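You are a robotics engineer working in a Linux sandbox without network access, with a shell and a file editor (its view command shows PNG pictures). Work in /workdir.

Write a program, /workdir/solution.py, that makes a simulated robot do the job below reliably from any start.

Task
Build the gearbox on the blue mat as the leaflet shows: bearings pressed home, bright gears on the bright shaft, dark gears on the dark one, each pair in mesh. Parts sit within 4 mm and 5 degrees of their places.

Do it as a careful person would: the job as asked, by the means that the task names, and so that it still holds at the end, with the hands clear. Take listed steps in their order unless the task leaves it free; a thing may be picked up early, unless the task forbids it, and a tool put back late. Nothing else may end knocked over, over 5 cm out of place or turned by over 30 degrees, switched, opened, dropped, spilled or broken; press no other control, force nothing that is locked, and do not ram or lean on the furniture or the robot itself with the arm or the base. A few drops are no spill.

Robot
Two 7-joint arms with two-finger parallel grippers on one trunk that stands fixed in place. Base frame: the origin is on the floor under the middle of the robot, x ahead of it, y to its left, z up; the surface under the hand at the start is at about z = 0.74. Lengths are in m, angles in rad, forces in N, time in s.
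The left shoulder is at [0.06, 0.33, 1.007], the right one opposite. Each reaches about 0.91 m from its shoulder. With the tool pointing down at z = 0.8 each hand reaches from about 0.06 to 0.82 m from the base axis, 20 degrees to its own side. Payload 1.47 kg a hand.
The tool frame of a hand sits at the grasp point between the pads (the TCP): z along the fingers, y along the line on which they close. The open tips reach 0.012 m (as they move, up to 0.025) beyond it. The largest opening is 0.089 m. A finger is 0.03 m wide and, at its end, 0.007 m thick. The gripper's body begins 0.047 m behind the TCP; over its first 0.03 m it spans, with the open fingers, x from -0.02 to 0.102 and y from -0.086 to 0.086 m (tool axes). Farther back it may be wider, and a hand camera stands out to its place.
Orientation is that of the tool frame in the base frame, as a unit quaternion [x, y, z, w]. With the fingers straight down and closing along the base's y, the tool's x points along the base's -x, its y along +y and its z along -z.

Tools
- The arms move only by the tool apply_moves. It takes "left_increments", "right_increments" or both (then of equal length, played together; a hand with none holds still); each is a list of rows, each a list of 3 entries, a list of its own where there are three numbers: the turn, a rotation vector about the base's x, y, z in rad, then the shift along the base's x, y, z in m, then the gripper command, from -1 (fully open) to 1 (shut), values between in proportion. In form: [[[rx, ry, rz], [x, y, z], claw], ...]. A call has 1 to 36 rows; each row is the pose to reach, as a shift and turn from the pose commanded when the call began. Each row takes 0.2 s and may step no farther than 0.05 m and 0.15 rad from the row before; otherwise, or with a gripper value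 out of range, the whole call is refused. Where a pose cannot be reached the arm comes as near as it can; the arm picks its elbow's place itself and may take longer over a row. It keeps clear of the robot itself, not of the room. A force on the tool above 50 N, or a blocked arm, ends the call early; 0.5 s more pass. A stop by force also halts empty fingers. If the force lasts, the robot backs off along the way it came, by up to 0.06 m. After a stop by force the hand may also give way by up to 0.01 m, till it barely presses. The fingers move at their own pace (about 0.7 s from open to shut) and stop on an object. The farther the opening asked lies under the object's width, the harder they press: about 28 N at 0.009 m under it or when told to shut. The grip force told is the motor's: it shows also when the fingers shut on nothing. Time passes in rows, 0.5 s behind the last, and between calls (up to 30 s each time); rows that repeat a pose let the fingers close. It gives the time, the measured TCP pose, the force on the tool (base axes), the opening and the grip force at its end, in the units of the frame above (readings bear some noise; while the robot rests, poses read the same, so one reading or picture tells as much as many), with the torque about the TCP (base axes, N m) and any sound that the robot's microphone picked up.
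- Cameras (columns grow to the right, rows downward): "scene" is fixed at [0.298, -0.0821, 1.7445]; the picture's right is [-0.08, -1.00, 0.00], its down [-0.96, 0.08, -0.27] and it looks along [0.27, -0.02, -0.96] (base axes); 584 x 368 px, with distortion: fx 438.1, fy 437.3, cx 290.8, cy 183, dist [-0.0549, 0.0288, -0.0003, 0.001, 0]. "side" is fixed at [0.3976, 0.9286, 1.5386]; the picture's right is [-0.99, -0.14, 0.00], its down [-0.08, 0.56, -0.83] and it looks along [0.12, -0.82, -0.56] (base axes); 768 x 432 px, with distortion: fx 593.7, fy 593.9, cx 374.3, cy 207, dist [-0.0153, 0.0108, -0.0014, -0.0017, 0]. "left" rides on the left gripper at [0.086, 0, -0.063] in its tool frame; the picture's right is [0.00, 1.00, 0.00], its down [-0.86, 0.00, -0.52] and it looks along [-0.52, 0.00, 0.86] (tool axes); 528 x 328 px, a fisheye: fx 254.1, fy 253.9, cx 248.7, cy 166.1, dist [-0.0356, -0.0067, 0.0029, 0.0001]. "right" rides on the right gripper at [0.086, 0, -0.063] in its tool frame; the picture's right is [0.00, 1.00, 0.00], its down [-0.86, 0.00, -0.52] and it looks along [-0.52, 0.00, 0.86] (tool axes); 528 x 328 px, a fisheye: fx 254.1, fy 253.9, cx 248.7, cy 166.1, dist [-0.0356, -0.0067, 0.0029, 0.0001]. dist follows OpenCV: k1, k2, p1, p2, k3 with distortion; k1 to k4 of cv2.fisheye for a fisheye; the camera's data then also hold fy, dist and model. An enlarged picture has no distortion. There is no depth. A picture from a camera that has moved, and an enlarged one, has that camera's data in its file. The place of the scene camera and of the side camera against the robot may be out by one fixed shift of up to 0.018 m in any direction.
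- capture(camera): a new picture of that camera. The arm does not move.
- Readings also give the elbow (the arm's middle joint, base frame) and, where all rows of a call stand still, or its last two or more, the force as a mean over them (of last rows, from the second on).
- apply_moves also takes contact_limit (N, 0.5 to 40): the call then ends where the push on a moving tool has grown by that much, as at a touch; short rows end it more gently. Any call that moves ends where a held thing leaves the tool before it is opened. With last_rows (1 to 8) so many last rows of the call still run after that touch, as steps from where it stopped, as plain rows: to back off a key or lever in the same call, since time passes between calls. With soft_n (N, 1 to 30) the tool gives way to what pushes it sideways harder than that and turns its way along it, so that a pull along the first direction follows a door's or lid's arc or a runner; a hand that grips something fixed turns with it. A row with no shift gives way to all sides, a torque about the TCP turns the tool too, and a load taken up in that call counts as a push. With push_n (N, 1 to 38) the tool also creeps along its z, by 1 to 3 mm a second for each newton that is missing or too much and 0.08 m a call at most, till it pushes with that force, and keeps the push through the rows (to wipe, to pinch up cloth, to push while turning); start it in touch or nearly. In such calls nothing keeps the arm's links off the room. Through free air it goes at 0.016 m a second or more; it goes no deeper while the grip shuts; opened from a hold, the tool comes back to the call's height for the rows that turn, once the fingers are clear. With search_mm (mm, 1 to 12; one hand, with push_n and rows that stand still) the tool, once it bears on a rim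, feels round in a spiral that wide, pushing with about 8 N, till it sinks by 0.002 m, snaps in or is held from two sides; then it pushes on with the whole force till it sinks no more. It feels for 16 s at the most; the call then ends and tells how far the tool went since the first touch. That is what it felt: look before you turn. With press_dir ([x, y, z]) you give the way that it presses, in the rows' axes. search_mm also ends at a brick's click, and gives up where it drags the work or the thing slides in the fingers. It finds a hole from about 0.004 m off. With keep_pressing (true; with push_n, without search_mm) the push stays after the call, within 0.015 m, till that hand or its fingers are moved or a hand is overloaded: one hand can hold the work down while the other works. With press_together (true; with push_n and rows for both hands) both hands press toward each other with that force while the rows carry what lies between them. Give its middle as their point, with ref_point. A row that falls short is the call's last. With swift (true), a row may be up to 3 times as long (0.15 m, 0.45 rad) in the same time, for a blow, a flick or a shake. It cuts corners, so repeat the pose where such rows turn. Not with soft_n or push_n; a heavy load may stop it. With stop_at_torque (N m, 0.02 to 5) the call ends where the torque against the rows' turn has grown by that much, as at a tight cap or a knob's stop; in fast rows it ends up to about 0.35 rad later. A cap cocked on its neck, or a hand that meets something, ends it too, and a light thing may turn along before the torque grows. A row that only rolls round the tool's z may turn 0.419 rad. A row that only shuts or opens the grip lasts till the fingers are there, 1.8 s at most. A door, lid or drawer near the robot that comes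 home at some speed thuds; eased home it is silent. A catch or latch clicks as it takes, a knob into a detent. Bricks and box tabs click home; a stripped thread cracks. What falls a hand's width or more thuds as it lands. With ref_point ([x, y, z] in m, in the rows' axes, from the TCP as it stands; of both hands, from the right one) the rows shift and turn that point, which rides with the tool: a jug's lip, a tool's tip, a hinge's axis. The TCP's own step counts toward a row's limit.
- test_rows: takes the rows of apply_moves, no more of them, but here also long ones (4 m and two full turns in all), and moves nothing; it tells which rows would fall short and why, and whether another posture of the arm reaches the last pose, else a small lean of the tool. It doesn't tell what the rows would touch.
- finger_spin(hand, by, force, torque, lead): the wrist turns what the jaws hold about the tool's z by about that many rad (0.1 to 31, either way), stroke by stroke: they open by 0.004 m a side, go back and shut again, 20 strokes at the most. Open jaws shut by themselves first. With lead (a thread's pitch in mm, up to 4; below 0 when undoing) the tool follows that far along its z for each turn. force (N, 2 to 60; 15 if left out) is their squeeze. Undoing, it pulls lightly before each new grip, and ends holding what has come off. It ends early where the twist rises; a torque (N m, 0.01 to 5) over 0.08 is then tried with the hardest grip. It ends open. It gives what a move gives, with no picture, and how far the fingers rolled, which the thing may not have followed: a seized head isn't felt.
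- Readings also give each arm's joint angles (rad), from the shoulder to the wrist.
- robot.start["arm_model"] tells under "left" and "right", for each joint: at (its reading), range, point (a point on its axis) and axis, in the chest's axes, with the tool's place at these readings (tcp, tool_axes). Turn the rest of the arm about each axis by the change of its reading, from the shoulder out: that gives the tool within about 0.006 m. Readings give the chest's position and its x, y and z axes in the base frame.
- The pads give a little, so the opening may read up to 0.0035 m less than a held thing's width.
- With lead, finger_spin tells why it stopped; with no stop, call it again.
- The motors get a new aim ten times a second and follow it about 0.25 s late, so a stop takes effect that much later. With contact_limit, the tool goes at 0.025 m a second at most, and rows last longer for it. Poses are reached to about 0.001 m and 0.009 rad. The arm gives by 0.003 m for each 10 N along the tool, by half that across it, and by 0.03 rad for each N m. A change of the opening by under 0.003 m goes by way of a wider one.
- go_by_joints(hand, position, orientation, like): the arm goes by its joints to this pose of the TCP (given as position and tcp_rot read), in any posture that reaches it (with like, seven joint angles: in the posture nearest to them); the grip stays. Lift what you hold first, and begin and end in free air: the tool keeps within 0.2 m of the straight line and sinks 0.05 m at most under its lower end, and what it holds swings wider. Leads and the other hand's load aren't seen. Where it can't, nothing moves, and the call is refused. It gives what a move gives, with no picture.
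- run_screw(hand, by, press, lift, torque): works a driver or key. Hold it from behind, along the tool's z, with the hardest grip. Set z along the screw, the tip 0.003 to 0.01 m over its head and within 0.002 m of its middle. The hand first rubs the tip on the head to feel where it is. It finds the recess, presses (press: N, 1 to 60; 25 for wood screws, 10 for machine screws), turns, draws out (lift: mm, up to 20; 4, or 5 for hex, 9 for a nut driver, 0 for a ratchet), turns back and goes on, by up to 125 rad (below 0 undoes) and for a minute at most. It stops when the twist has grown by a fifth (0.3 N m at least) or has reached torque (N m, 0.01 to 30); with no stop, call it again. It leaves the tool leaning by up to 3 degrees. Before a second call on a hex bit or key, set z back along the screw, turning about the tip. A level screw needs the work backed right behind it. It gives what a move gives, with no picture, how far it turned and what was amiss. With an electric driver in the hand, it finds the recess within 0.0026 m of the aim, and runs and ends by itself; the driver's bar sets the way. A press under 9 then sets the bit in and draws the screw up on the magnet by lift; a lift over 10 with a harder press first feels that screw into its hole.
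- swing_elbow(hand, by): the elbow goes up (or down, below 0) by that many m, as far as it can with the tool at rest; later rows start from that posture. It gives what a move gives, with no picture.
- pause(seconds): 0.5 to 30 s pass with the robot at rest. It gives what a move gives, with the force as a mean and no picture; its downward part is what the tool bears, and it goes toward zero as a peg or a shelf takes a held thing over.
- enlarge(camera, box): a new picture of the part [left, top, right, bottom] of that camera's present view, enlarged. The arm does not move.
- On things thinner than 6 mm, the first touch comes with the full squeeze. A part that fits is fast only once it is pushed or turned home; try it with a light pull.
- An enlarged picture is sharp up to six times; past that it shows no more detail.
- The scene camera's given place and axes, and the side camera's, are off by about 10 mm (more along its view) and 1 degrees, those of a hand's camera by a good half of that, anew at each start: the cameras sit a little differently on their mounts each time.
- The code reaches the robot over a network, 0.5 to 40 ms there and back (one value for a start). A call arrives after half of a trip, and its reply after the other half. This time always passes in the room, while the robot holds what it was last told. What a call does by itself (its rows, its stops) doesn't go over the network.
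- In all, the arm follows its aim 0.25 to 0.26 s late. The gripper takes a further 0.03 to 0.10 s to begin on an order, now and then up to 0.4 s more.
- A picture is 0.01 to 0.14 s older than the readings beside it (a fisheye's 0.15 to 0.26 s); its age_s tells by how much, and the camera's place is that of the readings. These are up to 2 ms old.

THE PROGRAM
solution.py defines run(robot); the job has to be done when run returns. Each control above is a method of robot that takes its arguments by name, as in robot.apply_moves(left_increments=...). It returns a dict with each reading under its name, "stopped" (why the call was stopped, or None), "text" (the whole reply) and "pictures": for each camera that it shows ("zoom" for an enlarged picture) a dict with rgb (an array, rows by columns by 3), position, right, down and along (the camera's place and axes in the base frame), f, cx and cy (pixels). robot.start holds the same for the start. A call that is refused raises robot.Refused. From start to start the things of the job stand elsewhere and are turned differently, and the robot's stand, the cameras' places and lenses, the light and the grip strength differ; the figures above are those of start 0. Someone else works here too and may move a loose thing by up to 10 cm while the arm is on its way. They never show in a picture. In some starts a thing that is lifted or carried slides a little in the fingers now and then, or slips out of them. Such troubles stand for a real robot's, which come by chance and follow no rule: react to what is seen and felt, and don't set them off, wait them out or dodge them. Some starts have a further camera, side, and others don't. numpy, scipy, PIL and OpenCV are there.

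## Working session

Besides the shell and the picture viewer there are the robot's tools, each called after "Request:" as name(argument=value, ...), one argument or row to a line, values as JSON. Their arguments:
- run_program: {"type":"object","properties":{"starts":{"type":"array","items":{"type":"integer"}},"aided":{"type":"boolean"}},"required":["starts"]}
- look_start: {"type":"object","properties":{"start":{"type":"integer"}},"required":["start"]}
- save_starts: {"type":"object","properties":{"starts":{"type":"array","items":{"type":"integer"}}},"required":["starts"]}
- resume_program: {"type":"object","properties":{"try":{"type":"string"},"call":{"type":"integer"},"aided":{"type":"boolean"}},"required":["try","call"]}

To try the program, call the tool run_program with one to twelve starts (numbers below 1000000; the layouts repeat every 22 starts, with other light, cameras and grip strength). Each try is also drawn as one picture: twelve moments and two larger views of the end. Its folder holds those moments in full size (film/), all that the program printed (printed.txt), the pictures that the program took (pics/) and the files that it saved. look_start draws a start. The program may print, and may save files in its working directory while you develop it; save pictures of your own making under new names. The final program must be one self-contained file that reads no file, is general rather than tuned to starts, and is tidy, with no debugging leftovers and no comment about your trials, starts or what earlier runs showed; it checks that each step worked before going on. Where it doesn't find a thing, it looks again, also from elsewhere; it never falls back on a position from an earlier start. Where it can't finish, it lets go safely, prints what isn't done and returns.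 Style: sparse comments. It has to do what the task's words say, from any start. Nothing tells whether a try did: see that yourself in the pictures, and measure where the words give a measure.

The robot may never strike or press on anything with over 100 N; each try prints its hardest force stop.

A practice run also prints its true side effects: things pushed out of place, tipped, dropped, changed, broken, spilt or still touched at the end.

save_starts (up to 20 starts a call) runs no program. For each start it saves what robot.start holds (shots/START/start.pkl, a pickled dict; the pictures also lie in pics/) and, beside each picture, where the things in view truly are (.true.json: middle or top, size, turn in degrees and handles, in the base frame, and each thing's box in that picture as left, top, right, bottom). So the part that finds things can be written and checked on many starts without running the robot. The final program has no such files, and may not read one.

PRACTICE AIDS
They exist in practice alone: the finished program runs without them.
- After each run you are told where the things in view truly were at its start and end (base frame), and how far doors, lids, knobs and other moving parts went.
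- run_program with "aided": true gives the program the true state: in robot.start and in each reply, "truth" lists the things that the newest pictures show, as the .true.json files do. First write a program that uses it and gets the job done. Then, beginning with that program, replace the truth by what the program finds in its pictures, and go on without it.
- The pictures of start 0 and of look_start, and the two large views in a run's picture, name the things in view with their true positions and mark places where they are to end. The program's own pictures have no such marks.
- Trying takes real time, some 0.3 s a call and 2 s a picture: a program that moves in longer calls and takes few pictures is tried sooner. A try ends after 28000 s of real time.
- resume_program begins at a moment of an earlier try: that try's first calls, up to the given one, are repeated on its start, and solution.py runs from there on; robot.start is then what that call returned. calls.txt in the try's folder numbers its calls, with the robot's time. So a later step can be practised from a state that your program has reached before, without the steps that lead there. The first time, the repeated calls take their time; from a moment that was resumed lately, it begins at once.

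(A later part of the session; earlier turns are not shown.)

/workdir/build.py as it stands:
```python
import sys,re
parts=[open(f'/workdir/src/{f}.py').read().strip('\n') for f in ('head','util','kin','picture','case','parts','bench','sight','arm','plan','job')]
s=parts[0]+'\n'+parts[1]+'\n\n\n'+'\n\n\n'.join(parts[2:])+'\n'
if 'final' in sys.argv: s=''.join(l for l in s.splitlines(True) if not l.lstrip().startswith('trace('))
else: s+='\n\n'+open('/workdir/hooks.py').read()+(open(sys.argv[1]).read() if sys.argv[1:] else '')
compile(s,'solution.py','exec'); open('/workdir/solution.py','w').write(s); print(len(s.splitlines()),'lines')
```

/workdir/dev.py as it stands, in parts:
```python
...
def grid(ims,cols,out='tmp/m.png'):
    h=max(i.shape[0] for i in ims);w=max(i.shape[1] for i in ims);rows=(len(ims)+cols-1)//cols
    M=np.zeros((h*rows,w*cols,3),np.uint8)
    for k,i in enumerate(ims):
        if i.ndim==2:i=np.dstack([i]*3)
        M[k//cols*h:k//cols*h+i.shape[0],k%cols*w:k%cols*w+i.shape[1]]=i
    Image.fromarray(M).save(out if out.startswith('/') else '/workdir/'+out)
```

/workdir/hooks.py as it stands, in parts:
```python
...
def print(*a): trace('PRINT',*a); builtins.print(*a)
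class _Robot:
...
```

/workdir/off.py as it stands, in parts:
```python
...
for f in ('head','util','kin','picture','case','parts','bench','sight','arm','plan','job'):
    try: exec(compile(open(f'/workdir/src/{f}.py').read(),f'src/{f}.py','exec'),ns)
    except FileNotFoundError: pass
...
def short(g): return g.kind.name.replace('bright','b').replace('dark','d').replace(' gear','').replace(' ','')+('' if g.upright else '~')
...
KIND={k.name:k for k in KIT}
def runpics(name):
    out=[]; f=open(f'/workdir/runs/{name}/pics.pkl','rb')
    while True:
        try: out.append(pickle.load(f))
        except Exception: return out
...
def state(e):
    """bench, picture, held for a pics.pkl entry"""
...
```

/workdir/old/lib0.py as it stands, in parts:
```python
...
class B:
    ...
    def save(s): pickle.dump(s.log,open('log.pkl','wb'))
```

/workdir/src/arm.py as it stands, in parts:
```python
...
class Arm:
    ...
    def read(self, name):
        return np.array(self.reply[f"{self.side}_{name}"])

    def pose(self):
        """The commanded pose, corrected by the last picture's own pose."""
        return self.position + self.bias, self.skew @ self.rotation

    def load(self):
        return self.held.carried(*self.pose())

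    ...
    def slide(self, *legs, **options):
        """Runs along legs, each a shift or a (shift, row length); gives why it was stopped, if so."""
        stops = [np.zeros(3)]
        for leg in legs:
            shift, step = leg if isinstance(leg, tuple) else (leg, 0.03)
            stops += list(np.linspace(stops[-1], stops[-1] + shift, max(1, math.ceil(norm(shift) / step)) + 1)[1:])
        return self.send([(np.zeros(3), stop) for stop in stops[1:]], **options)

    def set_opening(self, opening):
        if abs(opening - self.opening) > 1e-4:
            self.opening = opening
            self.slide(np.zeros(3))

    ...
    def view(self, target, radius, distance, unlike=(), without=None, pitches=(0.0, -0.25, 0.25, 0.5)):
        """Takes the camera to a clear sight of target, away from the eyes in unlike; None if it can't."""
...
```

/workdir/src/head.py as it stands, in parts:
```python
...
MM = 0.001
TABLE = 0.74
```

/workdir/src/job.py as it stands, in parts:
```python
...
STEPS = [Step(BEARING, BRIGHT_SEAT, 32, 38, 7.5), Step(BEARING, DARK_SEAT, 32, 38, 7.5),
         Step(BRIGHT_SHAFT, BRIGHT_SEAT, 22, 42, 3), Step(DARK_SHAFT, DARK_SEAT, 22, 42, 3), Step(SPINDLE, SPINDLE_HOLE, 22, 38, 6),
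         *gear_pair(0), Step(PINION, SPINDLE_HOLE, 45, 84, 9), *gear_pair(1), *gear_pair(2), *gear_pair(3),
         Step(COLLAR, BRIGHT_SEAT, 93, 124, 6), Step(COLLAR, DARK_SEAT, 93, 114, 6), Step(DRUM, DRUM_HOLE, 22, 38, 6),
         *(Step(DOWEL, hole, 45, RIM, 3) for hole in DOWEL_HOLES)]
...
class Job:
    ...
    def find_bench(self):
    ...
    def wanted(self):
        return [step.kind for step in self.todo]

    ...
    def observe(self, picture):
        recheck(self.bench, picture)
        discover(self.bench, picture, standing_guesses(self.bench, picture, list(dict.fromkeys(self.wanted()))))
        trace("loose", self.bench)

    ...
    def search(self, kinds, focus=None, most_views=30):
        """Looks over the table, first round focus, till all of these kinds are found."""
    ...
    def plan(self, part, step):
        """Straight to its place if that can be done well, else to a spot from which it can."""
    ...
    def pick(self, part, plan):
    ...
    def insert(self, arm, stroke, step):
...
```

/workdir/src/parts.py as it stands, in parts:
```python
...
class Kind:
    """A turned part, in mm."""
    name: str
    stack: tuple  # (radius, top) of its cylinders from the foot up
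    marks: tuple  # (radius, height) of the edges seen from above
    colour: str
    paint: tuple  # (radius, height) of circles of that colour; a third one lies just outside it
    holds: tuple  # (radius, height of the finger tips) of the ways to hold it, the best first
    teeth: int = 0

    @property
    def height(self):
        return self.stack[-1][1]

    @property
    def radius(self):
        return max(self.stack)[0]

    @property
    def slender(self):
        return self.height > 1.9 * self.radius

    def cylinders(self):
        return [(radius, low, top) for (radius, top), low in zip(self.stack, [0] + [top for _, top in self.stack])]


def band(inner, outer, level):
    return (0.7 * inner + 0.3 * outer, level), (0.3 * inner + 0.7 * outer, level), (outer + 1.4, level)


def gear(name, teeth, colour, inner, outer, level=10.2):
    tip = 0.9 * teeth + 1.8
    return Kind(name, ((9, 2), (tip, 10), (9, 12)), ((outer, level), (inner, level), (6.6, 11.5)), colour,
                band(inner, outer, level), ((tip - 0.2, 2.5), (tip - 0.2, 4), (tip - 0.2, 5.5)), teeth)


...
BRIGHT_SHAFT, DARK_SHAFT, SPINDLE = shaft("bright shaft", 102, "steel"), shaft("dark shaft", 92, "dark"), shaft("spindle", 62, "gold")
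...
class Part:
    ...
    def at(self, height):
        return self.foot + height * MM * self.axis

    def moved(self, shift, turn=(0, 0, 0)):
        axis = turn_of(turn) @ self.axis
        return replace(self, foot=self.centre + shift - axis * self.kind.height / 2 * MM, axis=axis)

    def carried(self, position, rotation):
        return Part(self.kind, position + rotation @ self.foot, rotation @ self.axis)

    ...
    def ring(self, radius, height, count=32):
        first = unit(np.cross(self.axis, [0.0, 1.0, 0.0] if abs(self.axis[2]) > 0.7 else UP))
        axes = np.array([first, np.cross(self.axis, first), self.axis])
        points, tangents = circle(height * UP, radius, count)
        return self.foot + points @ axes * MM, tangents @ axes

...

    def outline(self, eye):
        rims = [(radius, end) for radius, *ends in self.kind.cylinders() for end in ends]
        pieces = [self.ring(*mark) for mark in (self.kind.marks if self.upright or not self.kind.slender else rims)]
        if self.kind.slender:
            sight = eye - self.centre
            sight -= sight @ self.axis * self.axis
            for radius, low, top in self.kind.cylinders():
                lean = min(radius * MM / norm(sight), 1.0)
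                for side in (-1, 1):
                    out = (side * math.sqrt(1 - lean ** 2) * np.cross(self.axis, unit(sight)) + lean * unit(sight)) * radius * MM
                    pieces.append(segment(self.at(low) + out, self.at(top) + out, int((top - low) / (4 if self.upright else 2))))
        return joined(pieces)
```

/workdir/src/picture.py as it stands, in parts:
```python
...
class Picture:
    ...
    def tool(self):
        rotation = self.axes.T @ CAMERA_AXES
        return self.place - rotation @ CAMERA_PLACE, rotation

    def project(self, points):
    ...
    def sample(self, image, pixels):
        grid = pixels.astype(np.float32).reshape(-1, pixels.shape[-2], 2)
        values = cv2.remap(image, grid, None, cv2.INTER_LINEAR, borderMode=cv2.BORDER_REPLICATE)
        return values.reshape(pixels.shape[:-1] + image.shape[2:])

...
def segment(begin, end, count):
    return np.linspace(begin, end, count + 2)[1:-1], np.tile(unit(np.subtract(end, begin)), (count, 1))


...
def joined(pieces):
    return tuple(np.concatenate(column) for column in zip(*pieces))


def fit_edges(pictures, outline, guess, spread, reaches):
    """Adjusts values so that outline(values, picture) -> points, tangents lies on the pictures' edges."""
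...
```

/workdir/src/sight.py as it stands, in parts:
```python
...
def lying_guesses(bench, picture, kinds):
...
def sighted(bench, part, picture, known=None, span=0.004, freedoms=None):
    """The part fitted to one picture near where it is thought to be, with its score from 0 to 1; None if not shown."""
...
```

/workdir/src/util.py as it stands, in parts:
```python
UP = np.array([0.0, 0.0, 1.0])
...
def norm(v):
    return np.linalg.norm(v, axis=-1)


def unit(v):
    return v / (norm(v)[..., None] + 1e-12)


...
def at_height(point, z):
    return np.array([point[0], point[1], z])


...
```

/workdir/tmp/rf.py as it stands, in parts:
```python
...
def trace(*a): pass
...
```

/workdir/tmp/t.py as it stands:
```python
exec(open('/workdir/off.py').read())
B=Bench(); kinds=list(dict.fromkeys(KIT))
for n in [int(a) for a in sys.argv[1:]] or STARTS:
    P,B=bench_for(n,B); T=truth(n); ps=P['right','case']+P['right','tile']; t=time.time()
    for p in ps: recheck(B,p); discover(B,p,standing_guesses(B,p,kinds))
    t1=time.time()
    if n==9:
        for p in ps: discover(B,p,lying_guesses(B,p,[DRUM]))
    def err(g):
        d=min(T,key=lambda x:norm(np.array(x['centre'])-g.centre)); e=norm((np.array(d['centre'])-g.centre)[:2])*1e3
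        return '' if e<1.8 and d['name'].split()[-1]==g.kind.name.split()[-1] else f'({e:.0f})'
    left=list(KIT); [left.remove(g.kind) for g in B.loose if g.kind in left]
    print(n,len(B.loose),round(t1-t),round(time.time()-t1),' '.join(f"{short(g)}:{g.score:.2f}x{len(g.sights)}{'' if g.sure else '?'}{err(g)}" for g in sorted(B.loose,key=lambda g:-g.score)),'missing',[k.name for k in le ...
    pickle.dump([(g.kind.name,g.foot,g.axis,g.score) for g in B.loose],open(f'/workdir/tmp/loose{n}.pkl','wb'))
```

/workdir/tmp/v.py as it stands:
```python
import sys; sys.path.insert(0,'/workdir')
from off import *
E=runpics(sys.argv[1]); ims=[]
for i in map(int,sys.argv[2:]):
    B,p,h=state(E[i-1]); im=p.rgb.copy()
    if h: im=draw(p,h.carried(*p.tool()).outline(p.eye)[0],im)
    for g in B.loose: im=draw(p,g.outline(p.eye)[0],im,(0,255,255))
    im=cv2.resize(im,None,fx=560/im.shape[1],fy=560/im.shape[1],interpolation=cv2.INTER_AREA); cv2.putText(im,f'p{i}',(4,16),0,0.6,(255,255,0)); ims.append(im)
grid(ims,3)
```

```bash
cd /workdir && cat > tmp/rect.py <<'EOF'
import sys; sys.path.insert(0,'/workdir')
from off import *
ims=[]
for run,i in [('018_start15',175),('018_start2',148),('018_start15',135),('018_start15',19),('018_start15',49),('018_start15',31),('018_start2',142),('018_start15',61)]:
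    B,p,h=state(runpics(run)[i-1]); pos,rot=p.tool(); L=h.carried(pos,rot)
    R=min(L.kind.radius+3,19); n=420
    u=np.linspace(-R,R,n)*MM; ex=unit(np.cross(rot[:,1],L.axis)); 
    pts=L.at(L.kind.height)+u[None,:,None]*rot[:,1]+u[:,None,None]*ex
    im=p.sample(p.rgb,p.project(pts)).copy()
    for m in range(-int(R),int(R)+1):
        q=int(round((m+R)/(2*R)*(n-1))); l=10 if m%5==0 else 4
        cv2.line(im,(q,n-1),(q,n-1-l),(255,255,0)); cv2.line(im,(0,q),(l,q),(255,255,0))
    cv2.putText(im,short(L),(14,14),0,0.5,(255,255,0)); ims.append(im)
grid(ims,4)
EOF
timeout 200 python tmp/rect.py
```

```text
(no output)
```

View /workdir/tmp/m.png

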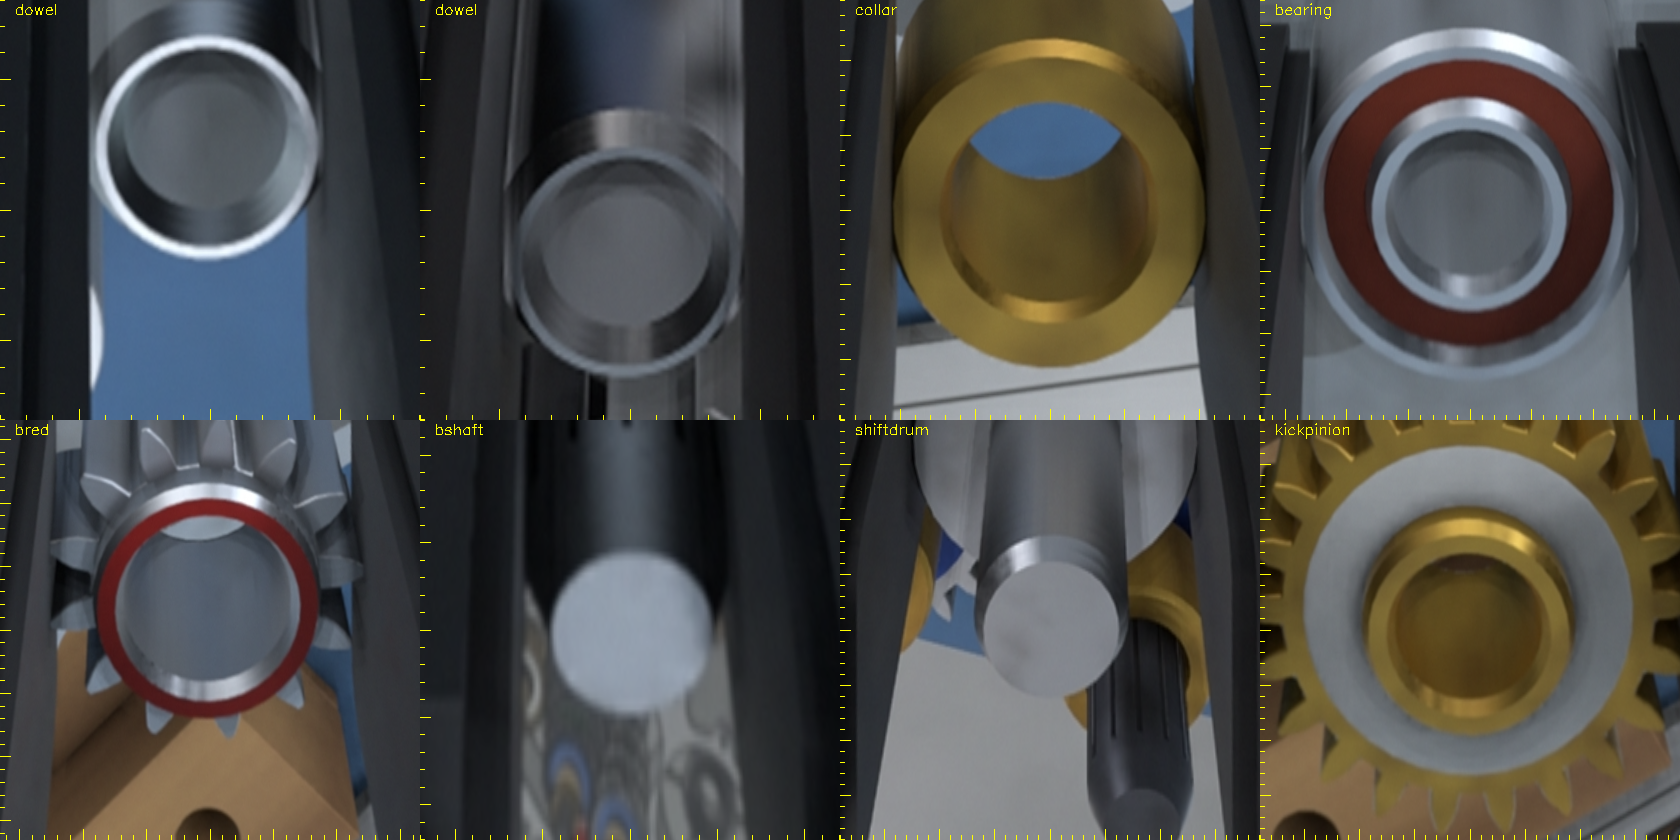

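```bash
cd /workdir && cat > tmp/rect2.py <<'EOF'
import sys; sys.path.insert(0,'/workdir')
from off import *
ims=[]
def show(p,L,z=0):
    n=1400; s=11.0; u=(np.arange(n)/s-12); v=(np.arange(400)-200)/s
    side=unit(np.cross(L.axis,p.eye-L.centre))
    pts=L.foot+u[None,:,None]*MM*L.axis+v[:,None,None]*MM*side
    im=p.sample(p.rgb,p.project(pts)).copy()
    for m in range(-10,115):
        q=int(round((m+12)*s)); cv2.line(im,(q,399),(q,399-(14 if m%10==0 else 8 if m%5==0 else 4)),(255,255,0))
    for m in range(-18,19): q=int(round(200+m*s)); cv2.line(im,(0,q),(10 if m%5==0 else 4,q),(255,255,0))
    ims.append(im[40:] if L.kind.radius<10 else im)
B,p,h=state(runpics('018_start15')[167]); show(p,h.carried(*p.tool()))
B,p,h=state(runpics('018_start3')[44])
for yaw in [0]:
    g=[x for x in lying_guesses(B,p,[SPINDLE])]
    g=[sighted(B,x,p,[q for q in B.loose if q.kind is SPINDLE][0]) for x in g]; g=[x for x in g if x]; print([(x.centre*1e3,x.axis,x.score) for x in g])
    show(p,max(g,key=lambda x:x.score))
E=runpics('018_start0'); B,p,h=state(E[-1]); L=[q for q in B.loose if q.kind is BRIGHT_SHAFT]; print([(x.centre*1e3,x.axis,x.score) for x in L]); show(p,L[0])
Image.fromarray(np.vstack(ims)).save('/workdir/tmp/m1.png')
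EOF
timeout 200 python tmp/rect2.py; timeout 100 python tmp/v.py 018_start0 33 34 64
```

```text
[(array([ 489.5 , -440.85,  748.67]), array([ 0.44,  0.9 , -0.06]), 0.28751718483402405)]
[(array([ 515.53, -511.45,  748.24]), array([ 1.  , -0.03, -0.03]), 0.3896028358600456)]
```

View /workdir/tmp/m1.png

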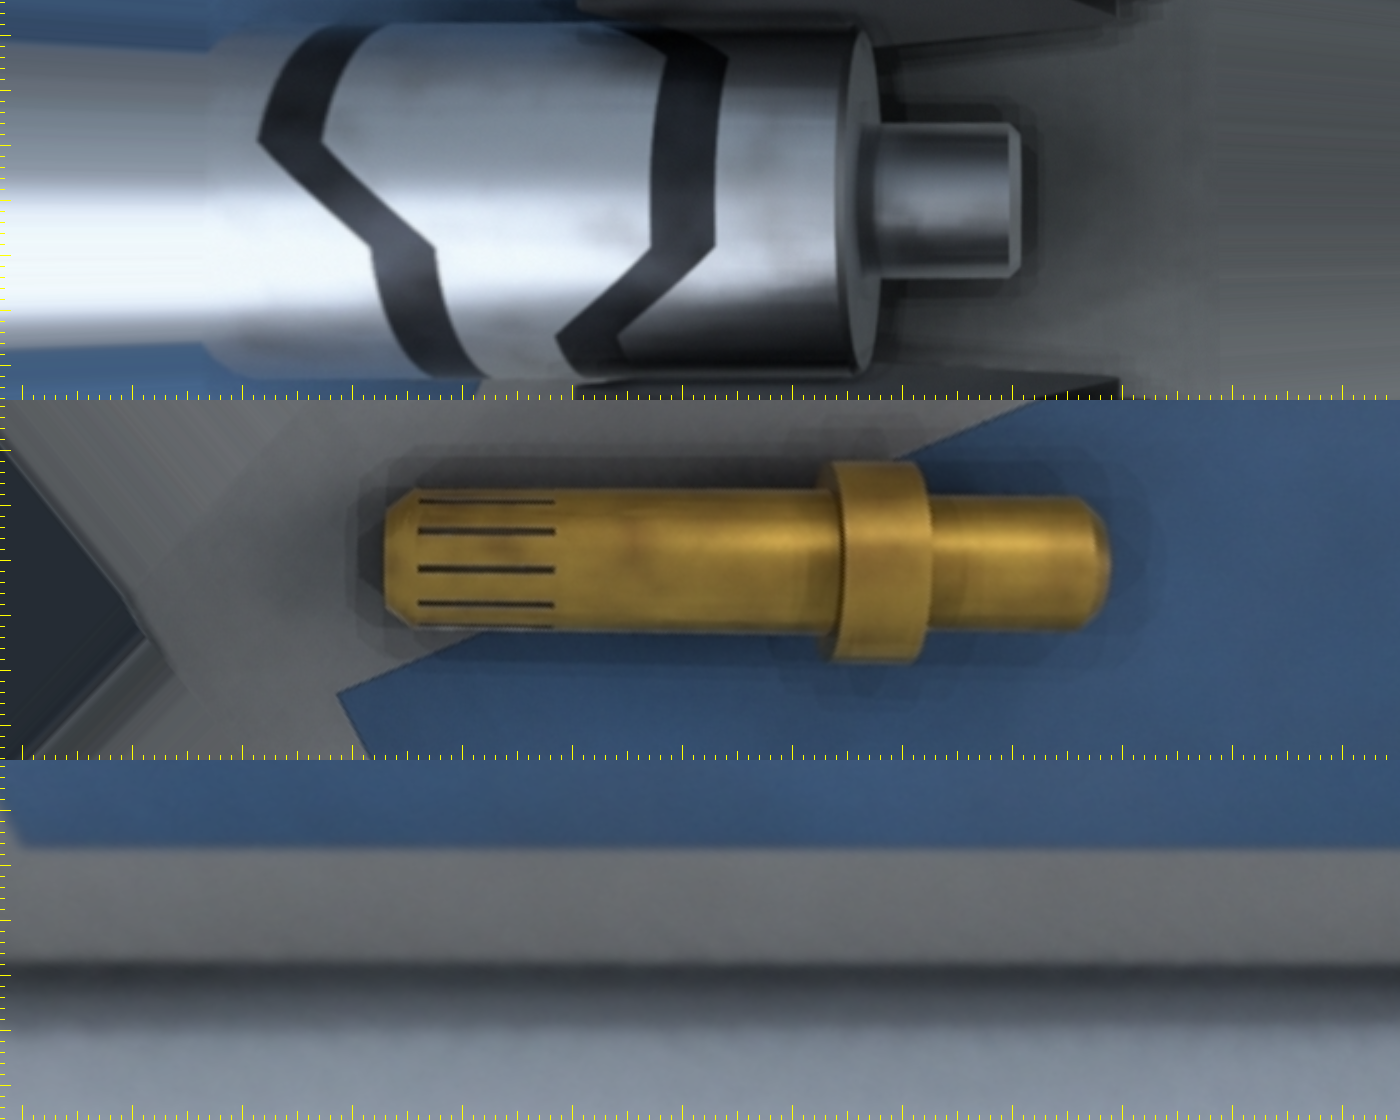

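View /workdir/tmp/m.png

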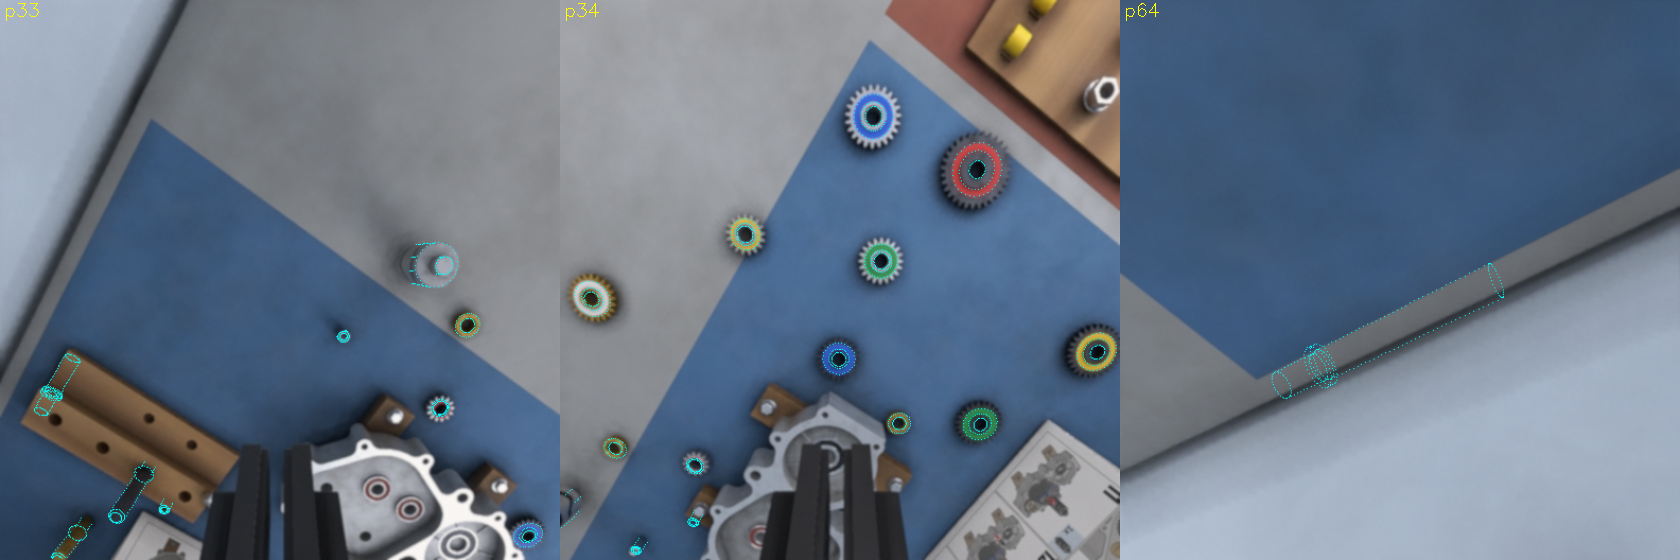

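```bash
cd /workdir && cat > tmp/rad.py <<'EOF'
import sys; sys.path.insert(0,'/workdir')
from off import *
prof={}
for run in ['018_start2','018_start5','018_start15']:
  E=runpics(run)
  for i,e in enumerate(E,1):
    if not e['held'] or E[i-2]['held']: continue
    B,p,h=state(e); pos,rot=p.tool(); L=h.carried(pos,rot); k=L.kind
    if not k.teeth: continue
    L.foot[2]=B.case.pose[2]; L.axis=UP
    r0,lev=k.marks[0]
    def ol(v,_): return L.moved([v[0],v[1],0]).ring(r0+v[2]*1e3,lev,64)
    v=fit_edges([p],ol,np.zeros(3),np.full(3,0.003),(24,12,6,3)); L=L.moved([v[0],v[1],0])
    # radial colour profile left/right of the view direction
    side=unit(np.cross(UP,p.eye-L.centre)); rs=np.arange(5,r0+2,0.05)
    c=sum(p.sample(p.smooth,p.project(L.at(lev)+s*rs[:,None]*MM*side)) for s in(1,-1))/2
    g=norm(np.gradient(c,axis=0)); pk=[round(rs[j],1) for j in range(1,len(g)-1) if g[j]>g[j-1] and g[j]>=g[j+1] and g[j]>0.15*g.max()]
    prof.setdefault(k.name,[]).append((round(r0+v[2]*1e3,2),pk))
for k,v in prof.items(): print(k,KIND[k].teeth,KIND[k].marks[:2],v)
EOF
timeout 300 python tmp/rad.py
```

```text
bright red gear 13 ((8.8, 12), (7.2, 12)) [(8.22, [6.7, 8.1, 9.7, 10.6]), (8.9, [7.4, 8.9, 9.1]), (8.84, [6.4, 7.4, 8.8, 9.1]), (8.86, [6.7, 7.4, 8.8, 9.1]), (8.85, [7.5, 8.8, 9.1])]
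dark red gear 31 ((20.1, 10.2), (14.4, 10.2)) [(20.01, [5.9, 6.7, 7.2, 7.4, 13.8, 14.4, 14.5, 14.9, 15.8, 16.0, 16.1, 20.0]), (19.98, [6.5, 7.5, 13.8, 14.5, 15.0, 15.2, 19.9, 20.0]), (20.0, [5.9, 6.6, 13.9, 14.5, 15.0, 15.7, 15.9, 16.1, 19.9])]
kick pinion 22 ((15.7, 10.2), (9.7, 10.2)) [(15.32, [6.8, 7.5, 9.2, 9.8, 15.3, 17.3]), (15.43, [6.2, 6.7, 7.3, 9.1, 9.8, 10.4, 10.5, 15.4, 17.4]), (15.42, [6.7, 7.4, 9.0, 9.9, 10.4, 15.4, 17.3]), (15.44, [6.7, 7.2, 9.0, 9.9, 10.4, 15.5]), (15.43, [6.7, 7.3, 9.1, 9.9, 10.5, 11.1, 11.2, 15.4])]
bright yellow gear 17 ((12.8, 10.2), (9, 10.2)) [(12.89, [6.7, 7.2, 8.5, 9.3, 10.0, 10.4, 12.8]), (12.81, [6.8, 7.3, 8.5, 9.3, 9.7, 12.8]), (12.75, [7.3, 8.5, 9.4, 12.8])]
dark yellow gear 27 ((18.1, 10.2), (12.4, 10.2)) [(17.92, [6.5, 11.5, 12.4, 17.9]), (18.0, [11.7, 12.4, 13.0, 13.1, 18.0]), (18.04, [6.6, 11.7, 12.5, 18.0])]
bright green gear 20 ((14.2, 10.2), (9.2, 10.2)) [(14.77, [7.4, 8.5, 14.7]), (14.76, [6.3, 6.7, 7.3, 8.4, 9.3, 14.7, 15.6]), (14.76, [6.7, 7.3, 8.4, 9.3, 14.8]), (14.79, [6.7, 7.4, 8.5, 9.3, 14.8]), (14.68, [6.7, 7.3, 8.4, 9.3, 14.6, 15.5]), (14.79, [6.7, 7.3, 8.6, 9.4, 9.7, 14.7, 15.7]), (14.76, [6.2, 7.3, 8.5, 9.3, 14.8, 15.6])]
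dark green gear 24 ((16.5, 10.2), (11, 10.2)) [(16.42, [5.9, 6.7, 10.1, 10.9, 11.3, 11.4, 16.4]), (16.34, [6.7, 7.4, 10.2, 10.9]), (16.42, [6.7, 10.2, 10.8, 10.9, 11.1, 11.2, 11.5, 16.4]), (16.46, [6.6, 7.4, 10.2, 10.9, 11.6, 11.9, 16.4]), (16.48, [6.7, 10.2, 10.9, 11.0, 11.4, 11.8, 12.0, 12.2, 12.3, 16.4])]
bright blue gear 23 ((15.6, 10.2), (9.9, 10.2)) [(15.8, [6.7, 7.3, 9.5, 10.4, 15.8]), (15.89, [6.2, 6.7, 7.3, 9.6, 10.4, 15.8]), (15.82, [6.3, 6.7, 9.7, 10.5, 10.9, 11.0, 15.8]), (15.77, [6.3, 6.7, 9.7, 10.4, 15.8])]
dark blue gear 21 ((15.1, 10.2), (9.3, 10.2)) [(14.85, [6.6, 7.3, 8.5, 9.4, 9.9, 10.4, 14.9, 16.6]), (14.89, [6.6, 7.3, 8.5, 9.3, 9.9, 10.6, 14.8, 16.6]), (14.83, [6.0, 6.7, 7.2, 8.5, 9.3, 9.8, 14.8, 16.5]), (14.94, [6.6, 6.7, 7.2, 7.4, 8.5, 9.4, 9.7, 9.8, 9.9, 10.7, 14.9, 16.5])]
```

```bash
cd /workdir && cp -r src old/src_018 && python - <<'EOF'
def sub(f,a,b,n=1):
    s=open(f).read(); assert s.count(a)>=1,(f,a); open(f,'w').write(s.replace(a,b,n))
s=open('src/parts.py').read()
a=s.index('def gear('); b=s.index('KIT =')
s=s[:a]+'''def gear(name, teeth, colour, hub, ring):
    tip = 0.9 * teeth + 1.8
    return Kind(name, ((hub, 2), (tip, 10), (hub, 12)), ((ring, 10.1), (hub, 10.1), (6.8, 11.5)), colour,
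                band(hub, ring, 10.1), ((tip - 0.2, 2.5), (tip - 0.2, 4), (tip - 0.2, 5.5)), teeth)


def shaft(name, stub, length, colour):
    return Kind(name, ((6, stub), (9, 23), (6.5, length)), ((4.6, length), (6.5, length - 2.3), (9, 23), (9, stub), (5.2, 0.5)), colour,
                ((2.5, length),), ((6.5, length - 24), (6.5, length - 14)))


BEARING = Kind("bearing", ((14, 10),), ((11.75, 9.3), (8.1, 9.6), (13.8, 9.7), (6.1, 9.4)), "seal", band(8.2, 11.75, 9.3), ((14, 4.5), (14, 5.5)))
COLLAR = Kind("collar", ((11, 9),), ((11, 8.3), (6.6, 8.3)), "gold", band(6.6, 11, 9), ((11, 2.5), (11, 4.5)), details=((10.35, 9), (7.3, 9)))
DOWEL = Kind("dowel", ((5, 20),), ((5, 19.15), (3.15, 19.15), (5, 0.6)), "steel", ((4.1, 19.7),), ((5, 11), (5, 14)),
             details=((4.3, 20), (3.85, 20)))
DRUM = Kind("shift drum", ((6, 16), (16, 70), (7, 84)), ((16, 69.3), (6.2, 84), (16, 16.7), (5.6, 0.3)), "steel", ((3, 84), (13.5, 70)),
            ((16, 51), (16, 60), (7, 73)), details=((15.3, 70), (7, 83.2)))
BRIGHT_SHAFT, DARK_SHAFT = shaft("bright shaft", 20, 102, "steel"), shaft("dark shaft", 20, 92, "dark")
SPINDLE = shaft("spindle", 16, 62, "gold")
PINION = replace(gear("kick pinion", 22, "gold", 9.9, 15.4), paint=band(6.6, 9.4, 12))
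BRIGHT_GEARS = (replace(gear("bright red gear", 13, "seal", 9, 9), marks=((8.85, 12), (7.35, 12), (6.6, 11.3)), paint=band(7.35, 8.85, 12)),
                gear("bright yellow gear", 17, "gold", 9.3, 12.8), gear("bright green gear", 20, "green", 9.3, 14.75),
                gear("bright blue gear", 23, "blue", 10.4, 15.8))
DARK_GEARS = (gear("dark red gear", 31, "red", 14.4, 20), gear("dark yellow gear", 27, "gold", 12.4, 18),
              gear("dark green gear", 24, "green", 10.9, 16.45), gear("dark blue gear", 21, "blue", 9.3, 14.9))
'''+s[b:]
s=s.replace("    teeth: int = 0\n","    teeth: int = 0\n    details: tuple = ()  # more edges, seen only from close by\n").replace("of the edges seen from above","of its round edges, the one to look for first")
a=s.index('    def outline(')
s=s[:a]+'''    def flipped(self):
        return replace(self, foot=self.at(self.kind.height), axis=-self.axis)

    def outline(self, eye, close=False):
        kind = self.kind
        pieces = [self.ring(*mark) for mark in kind.marks + kind.details * close]
        if kind.slender or not (self.upright or kind.teeth):
            sight = eye - self.centre
            sight -= sight @ self.axis * self.axis
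            for radius, low, top in kind.cylinders():
                lean = min(radius * MM / norm(sight), 1.0)
                for side in (-1, 1):
                    out = (side * math.sqrt(1 - lean ** 2) * np.cross(self.axis, unit(sight)) + lean * unit(sight)) * radius * MM
                    count = int((top - low) / (4 if self.upright else 2 if kind.height > 40 else 1))
                    pieces.append(segment(self.at(low) + out, self.at(top) + out, count))
        return joined(pieces)
'''
open('src/parts.py','w').write(s)
EOF
cat > tmp/drop.py <<'EOF'

def run(robot):
    job=Job(_Robot(robot)); job.failures=[]
    try:
        job.find_bench()
        for picture in job.recent: job.observe(picture)
        job.search(job.wanted(),None,12); job.bench.surveyed=True
        job.bench.loose=[g for g in job.bench.loose if g.sure and g.upright]
        order=[2,3,4,16,17,18,0,1,14,15,5,8]; used=[]
        for k in order:
            st=STEPS[k]; trace('STEP',st.kind.name)
            try:
                parts=[g for g in job.bench.loose if g.kind==st.kind and g.sure]
                if not parts: continue
                part=parts[0]; plan=job.plan(part,st)
                if plan is None or plan.arm is job.left: continue
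                arm=plan.arm
                try: job.pick(part,plan)
                except Trouble as t:
                    trace('TROUBLE',t)
                    if arm.held is None: continue
                spot=at_height(arm.load().foot,TABLE+0.012); arm.set_opening(plan.pick.opening); arm.held=None; arm.slide(np.zeros(3),np.zeros(3),np.zeros(3),np.zeros(3))
                arm.slide(0.03*UP); arm.set_opening(0.0); eyes=[]; n0=_S['pics']
                for _ in range(2):
                    p=arm.view(spot,0.14,0.3,eyes)
                    if p: eyes.append(p.eye)
                T=_S['truth'] or []; T=T.get('things',T) if isinstance(T,dict) else T
                word=st.kind.name.replace(' gear','-').split()[-1] if 'shaft' not in st.kind.name else st.kind.name
                T=[t for t in T if word in t['name'] and (not st.kind.teeth or 'bright' in t['name'])]
                t=min(T,key=lambda t:norm(t['centre']-spot)) if T else None
                if t and norm(t['centre']-spot)<0.25:
                    for _ in range(2):
                        p=arm.view(np.array(t['centre']),0.095,0.25,eyes)
                        if p: eyes.append(p.eye)
                trace('DROP',st.kind.name,n0+1,_S['pics'],spot*1e3,t and (t['name'],t['centre'],t['tilt'],t['yaw']))
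            except (Trouble,robot.Refused) as t: trace('TROUBLE',t)
    except Exception: trace('EXC',traceback.format_exc())
EOF
python build.py tmp/drop.py && timeout 280 python tmp/t.py 0 2>&1 | tail -8 | cut -c1-400
```

```text
1712 lines
0 17 15 0 kickpinion:0.94x1 dred:0.92x2 bblue:0.86x2 collar:0.85x2 collar:0.84x5(3) byellow:0.79x2 dgreen:0.78x2 dblue:0.77x2 dyellow:0.77x2 bearing:0.71x2(153) bgreen:0.69x2 dowel:0.64x4(2) bshaft:0.59x3(3) dshaft:0.58x2 spindle:0.53x1?(2) shiftdrum:0.51x2 bred:0.42x5 missing ['bearing', 'dowel']
```

```bash
cd /workdir && ls && wc -l src/*.py && cat build.py
```

```text
build.py
c1.py
dev.py
hooks.py
mock.py
off.py
old
pics
runs
shots
solution.py
src
start0
tmp
  221 src/arm.py
  109 src/bench.py
  141 src/case.py
   15 src/head.py
  414 src/job.py
   84 src/kin.py
  138 src/parts.py
  164 src/picture.py
  122 src/plan.py
  166 src/sight.py
   39 src/util.py
 1613 total
import sys,re
parts=[open(f'/workdir/src/{f}.py').read().strip('\n') for f in ('head','util','kin','picture','case','parts','bench','sight','arm','plan','job')]
s=parts[0]+'\n'+parts[1]+'\n\n\n'+'\n\n\n'.join(parts[2:])+'\n'
if 'final' in sys.argv: s=''.join(l for l in s.splitlines(True) if not l.lstrip().startswith('trace('))
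else: s+='\n\n'+open('/workdir/hooks.py').read()+(open(sys.argv[1]).read() if sys.argv[1:] else '')
compile(s,'solution.py','exec'); open('/workdir/solution.py','w').write(s); print(len(s.splitlines()),'lines')
```

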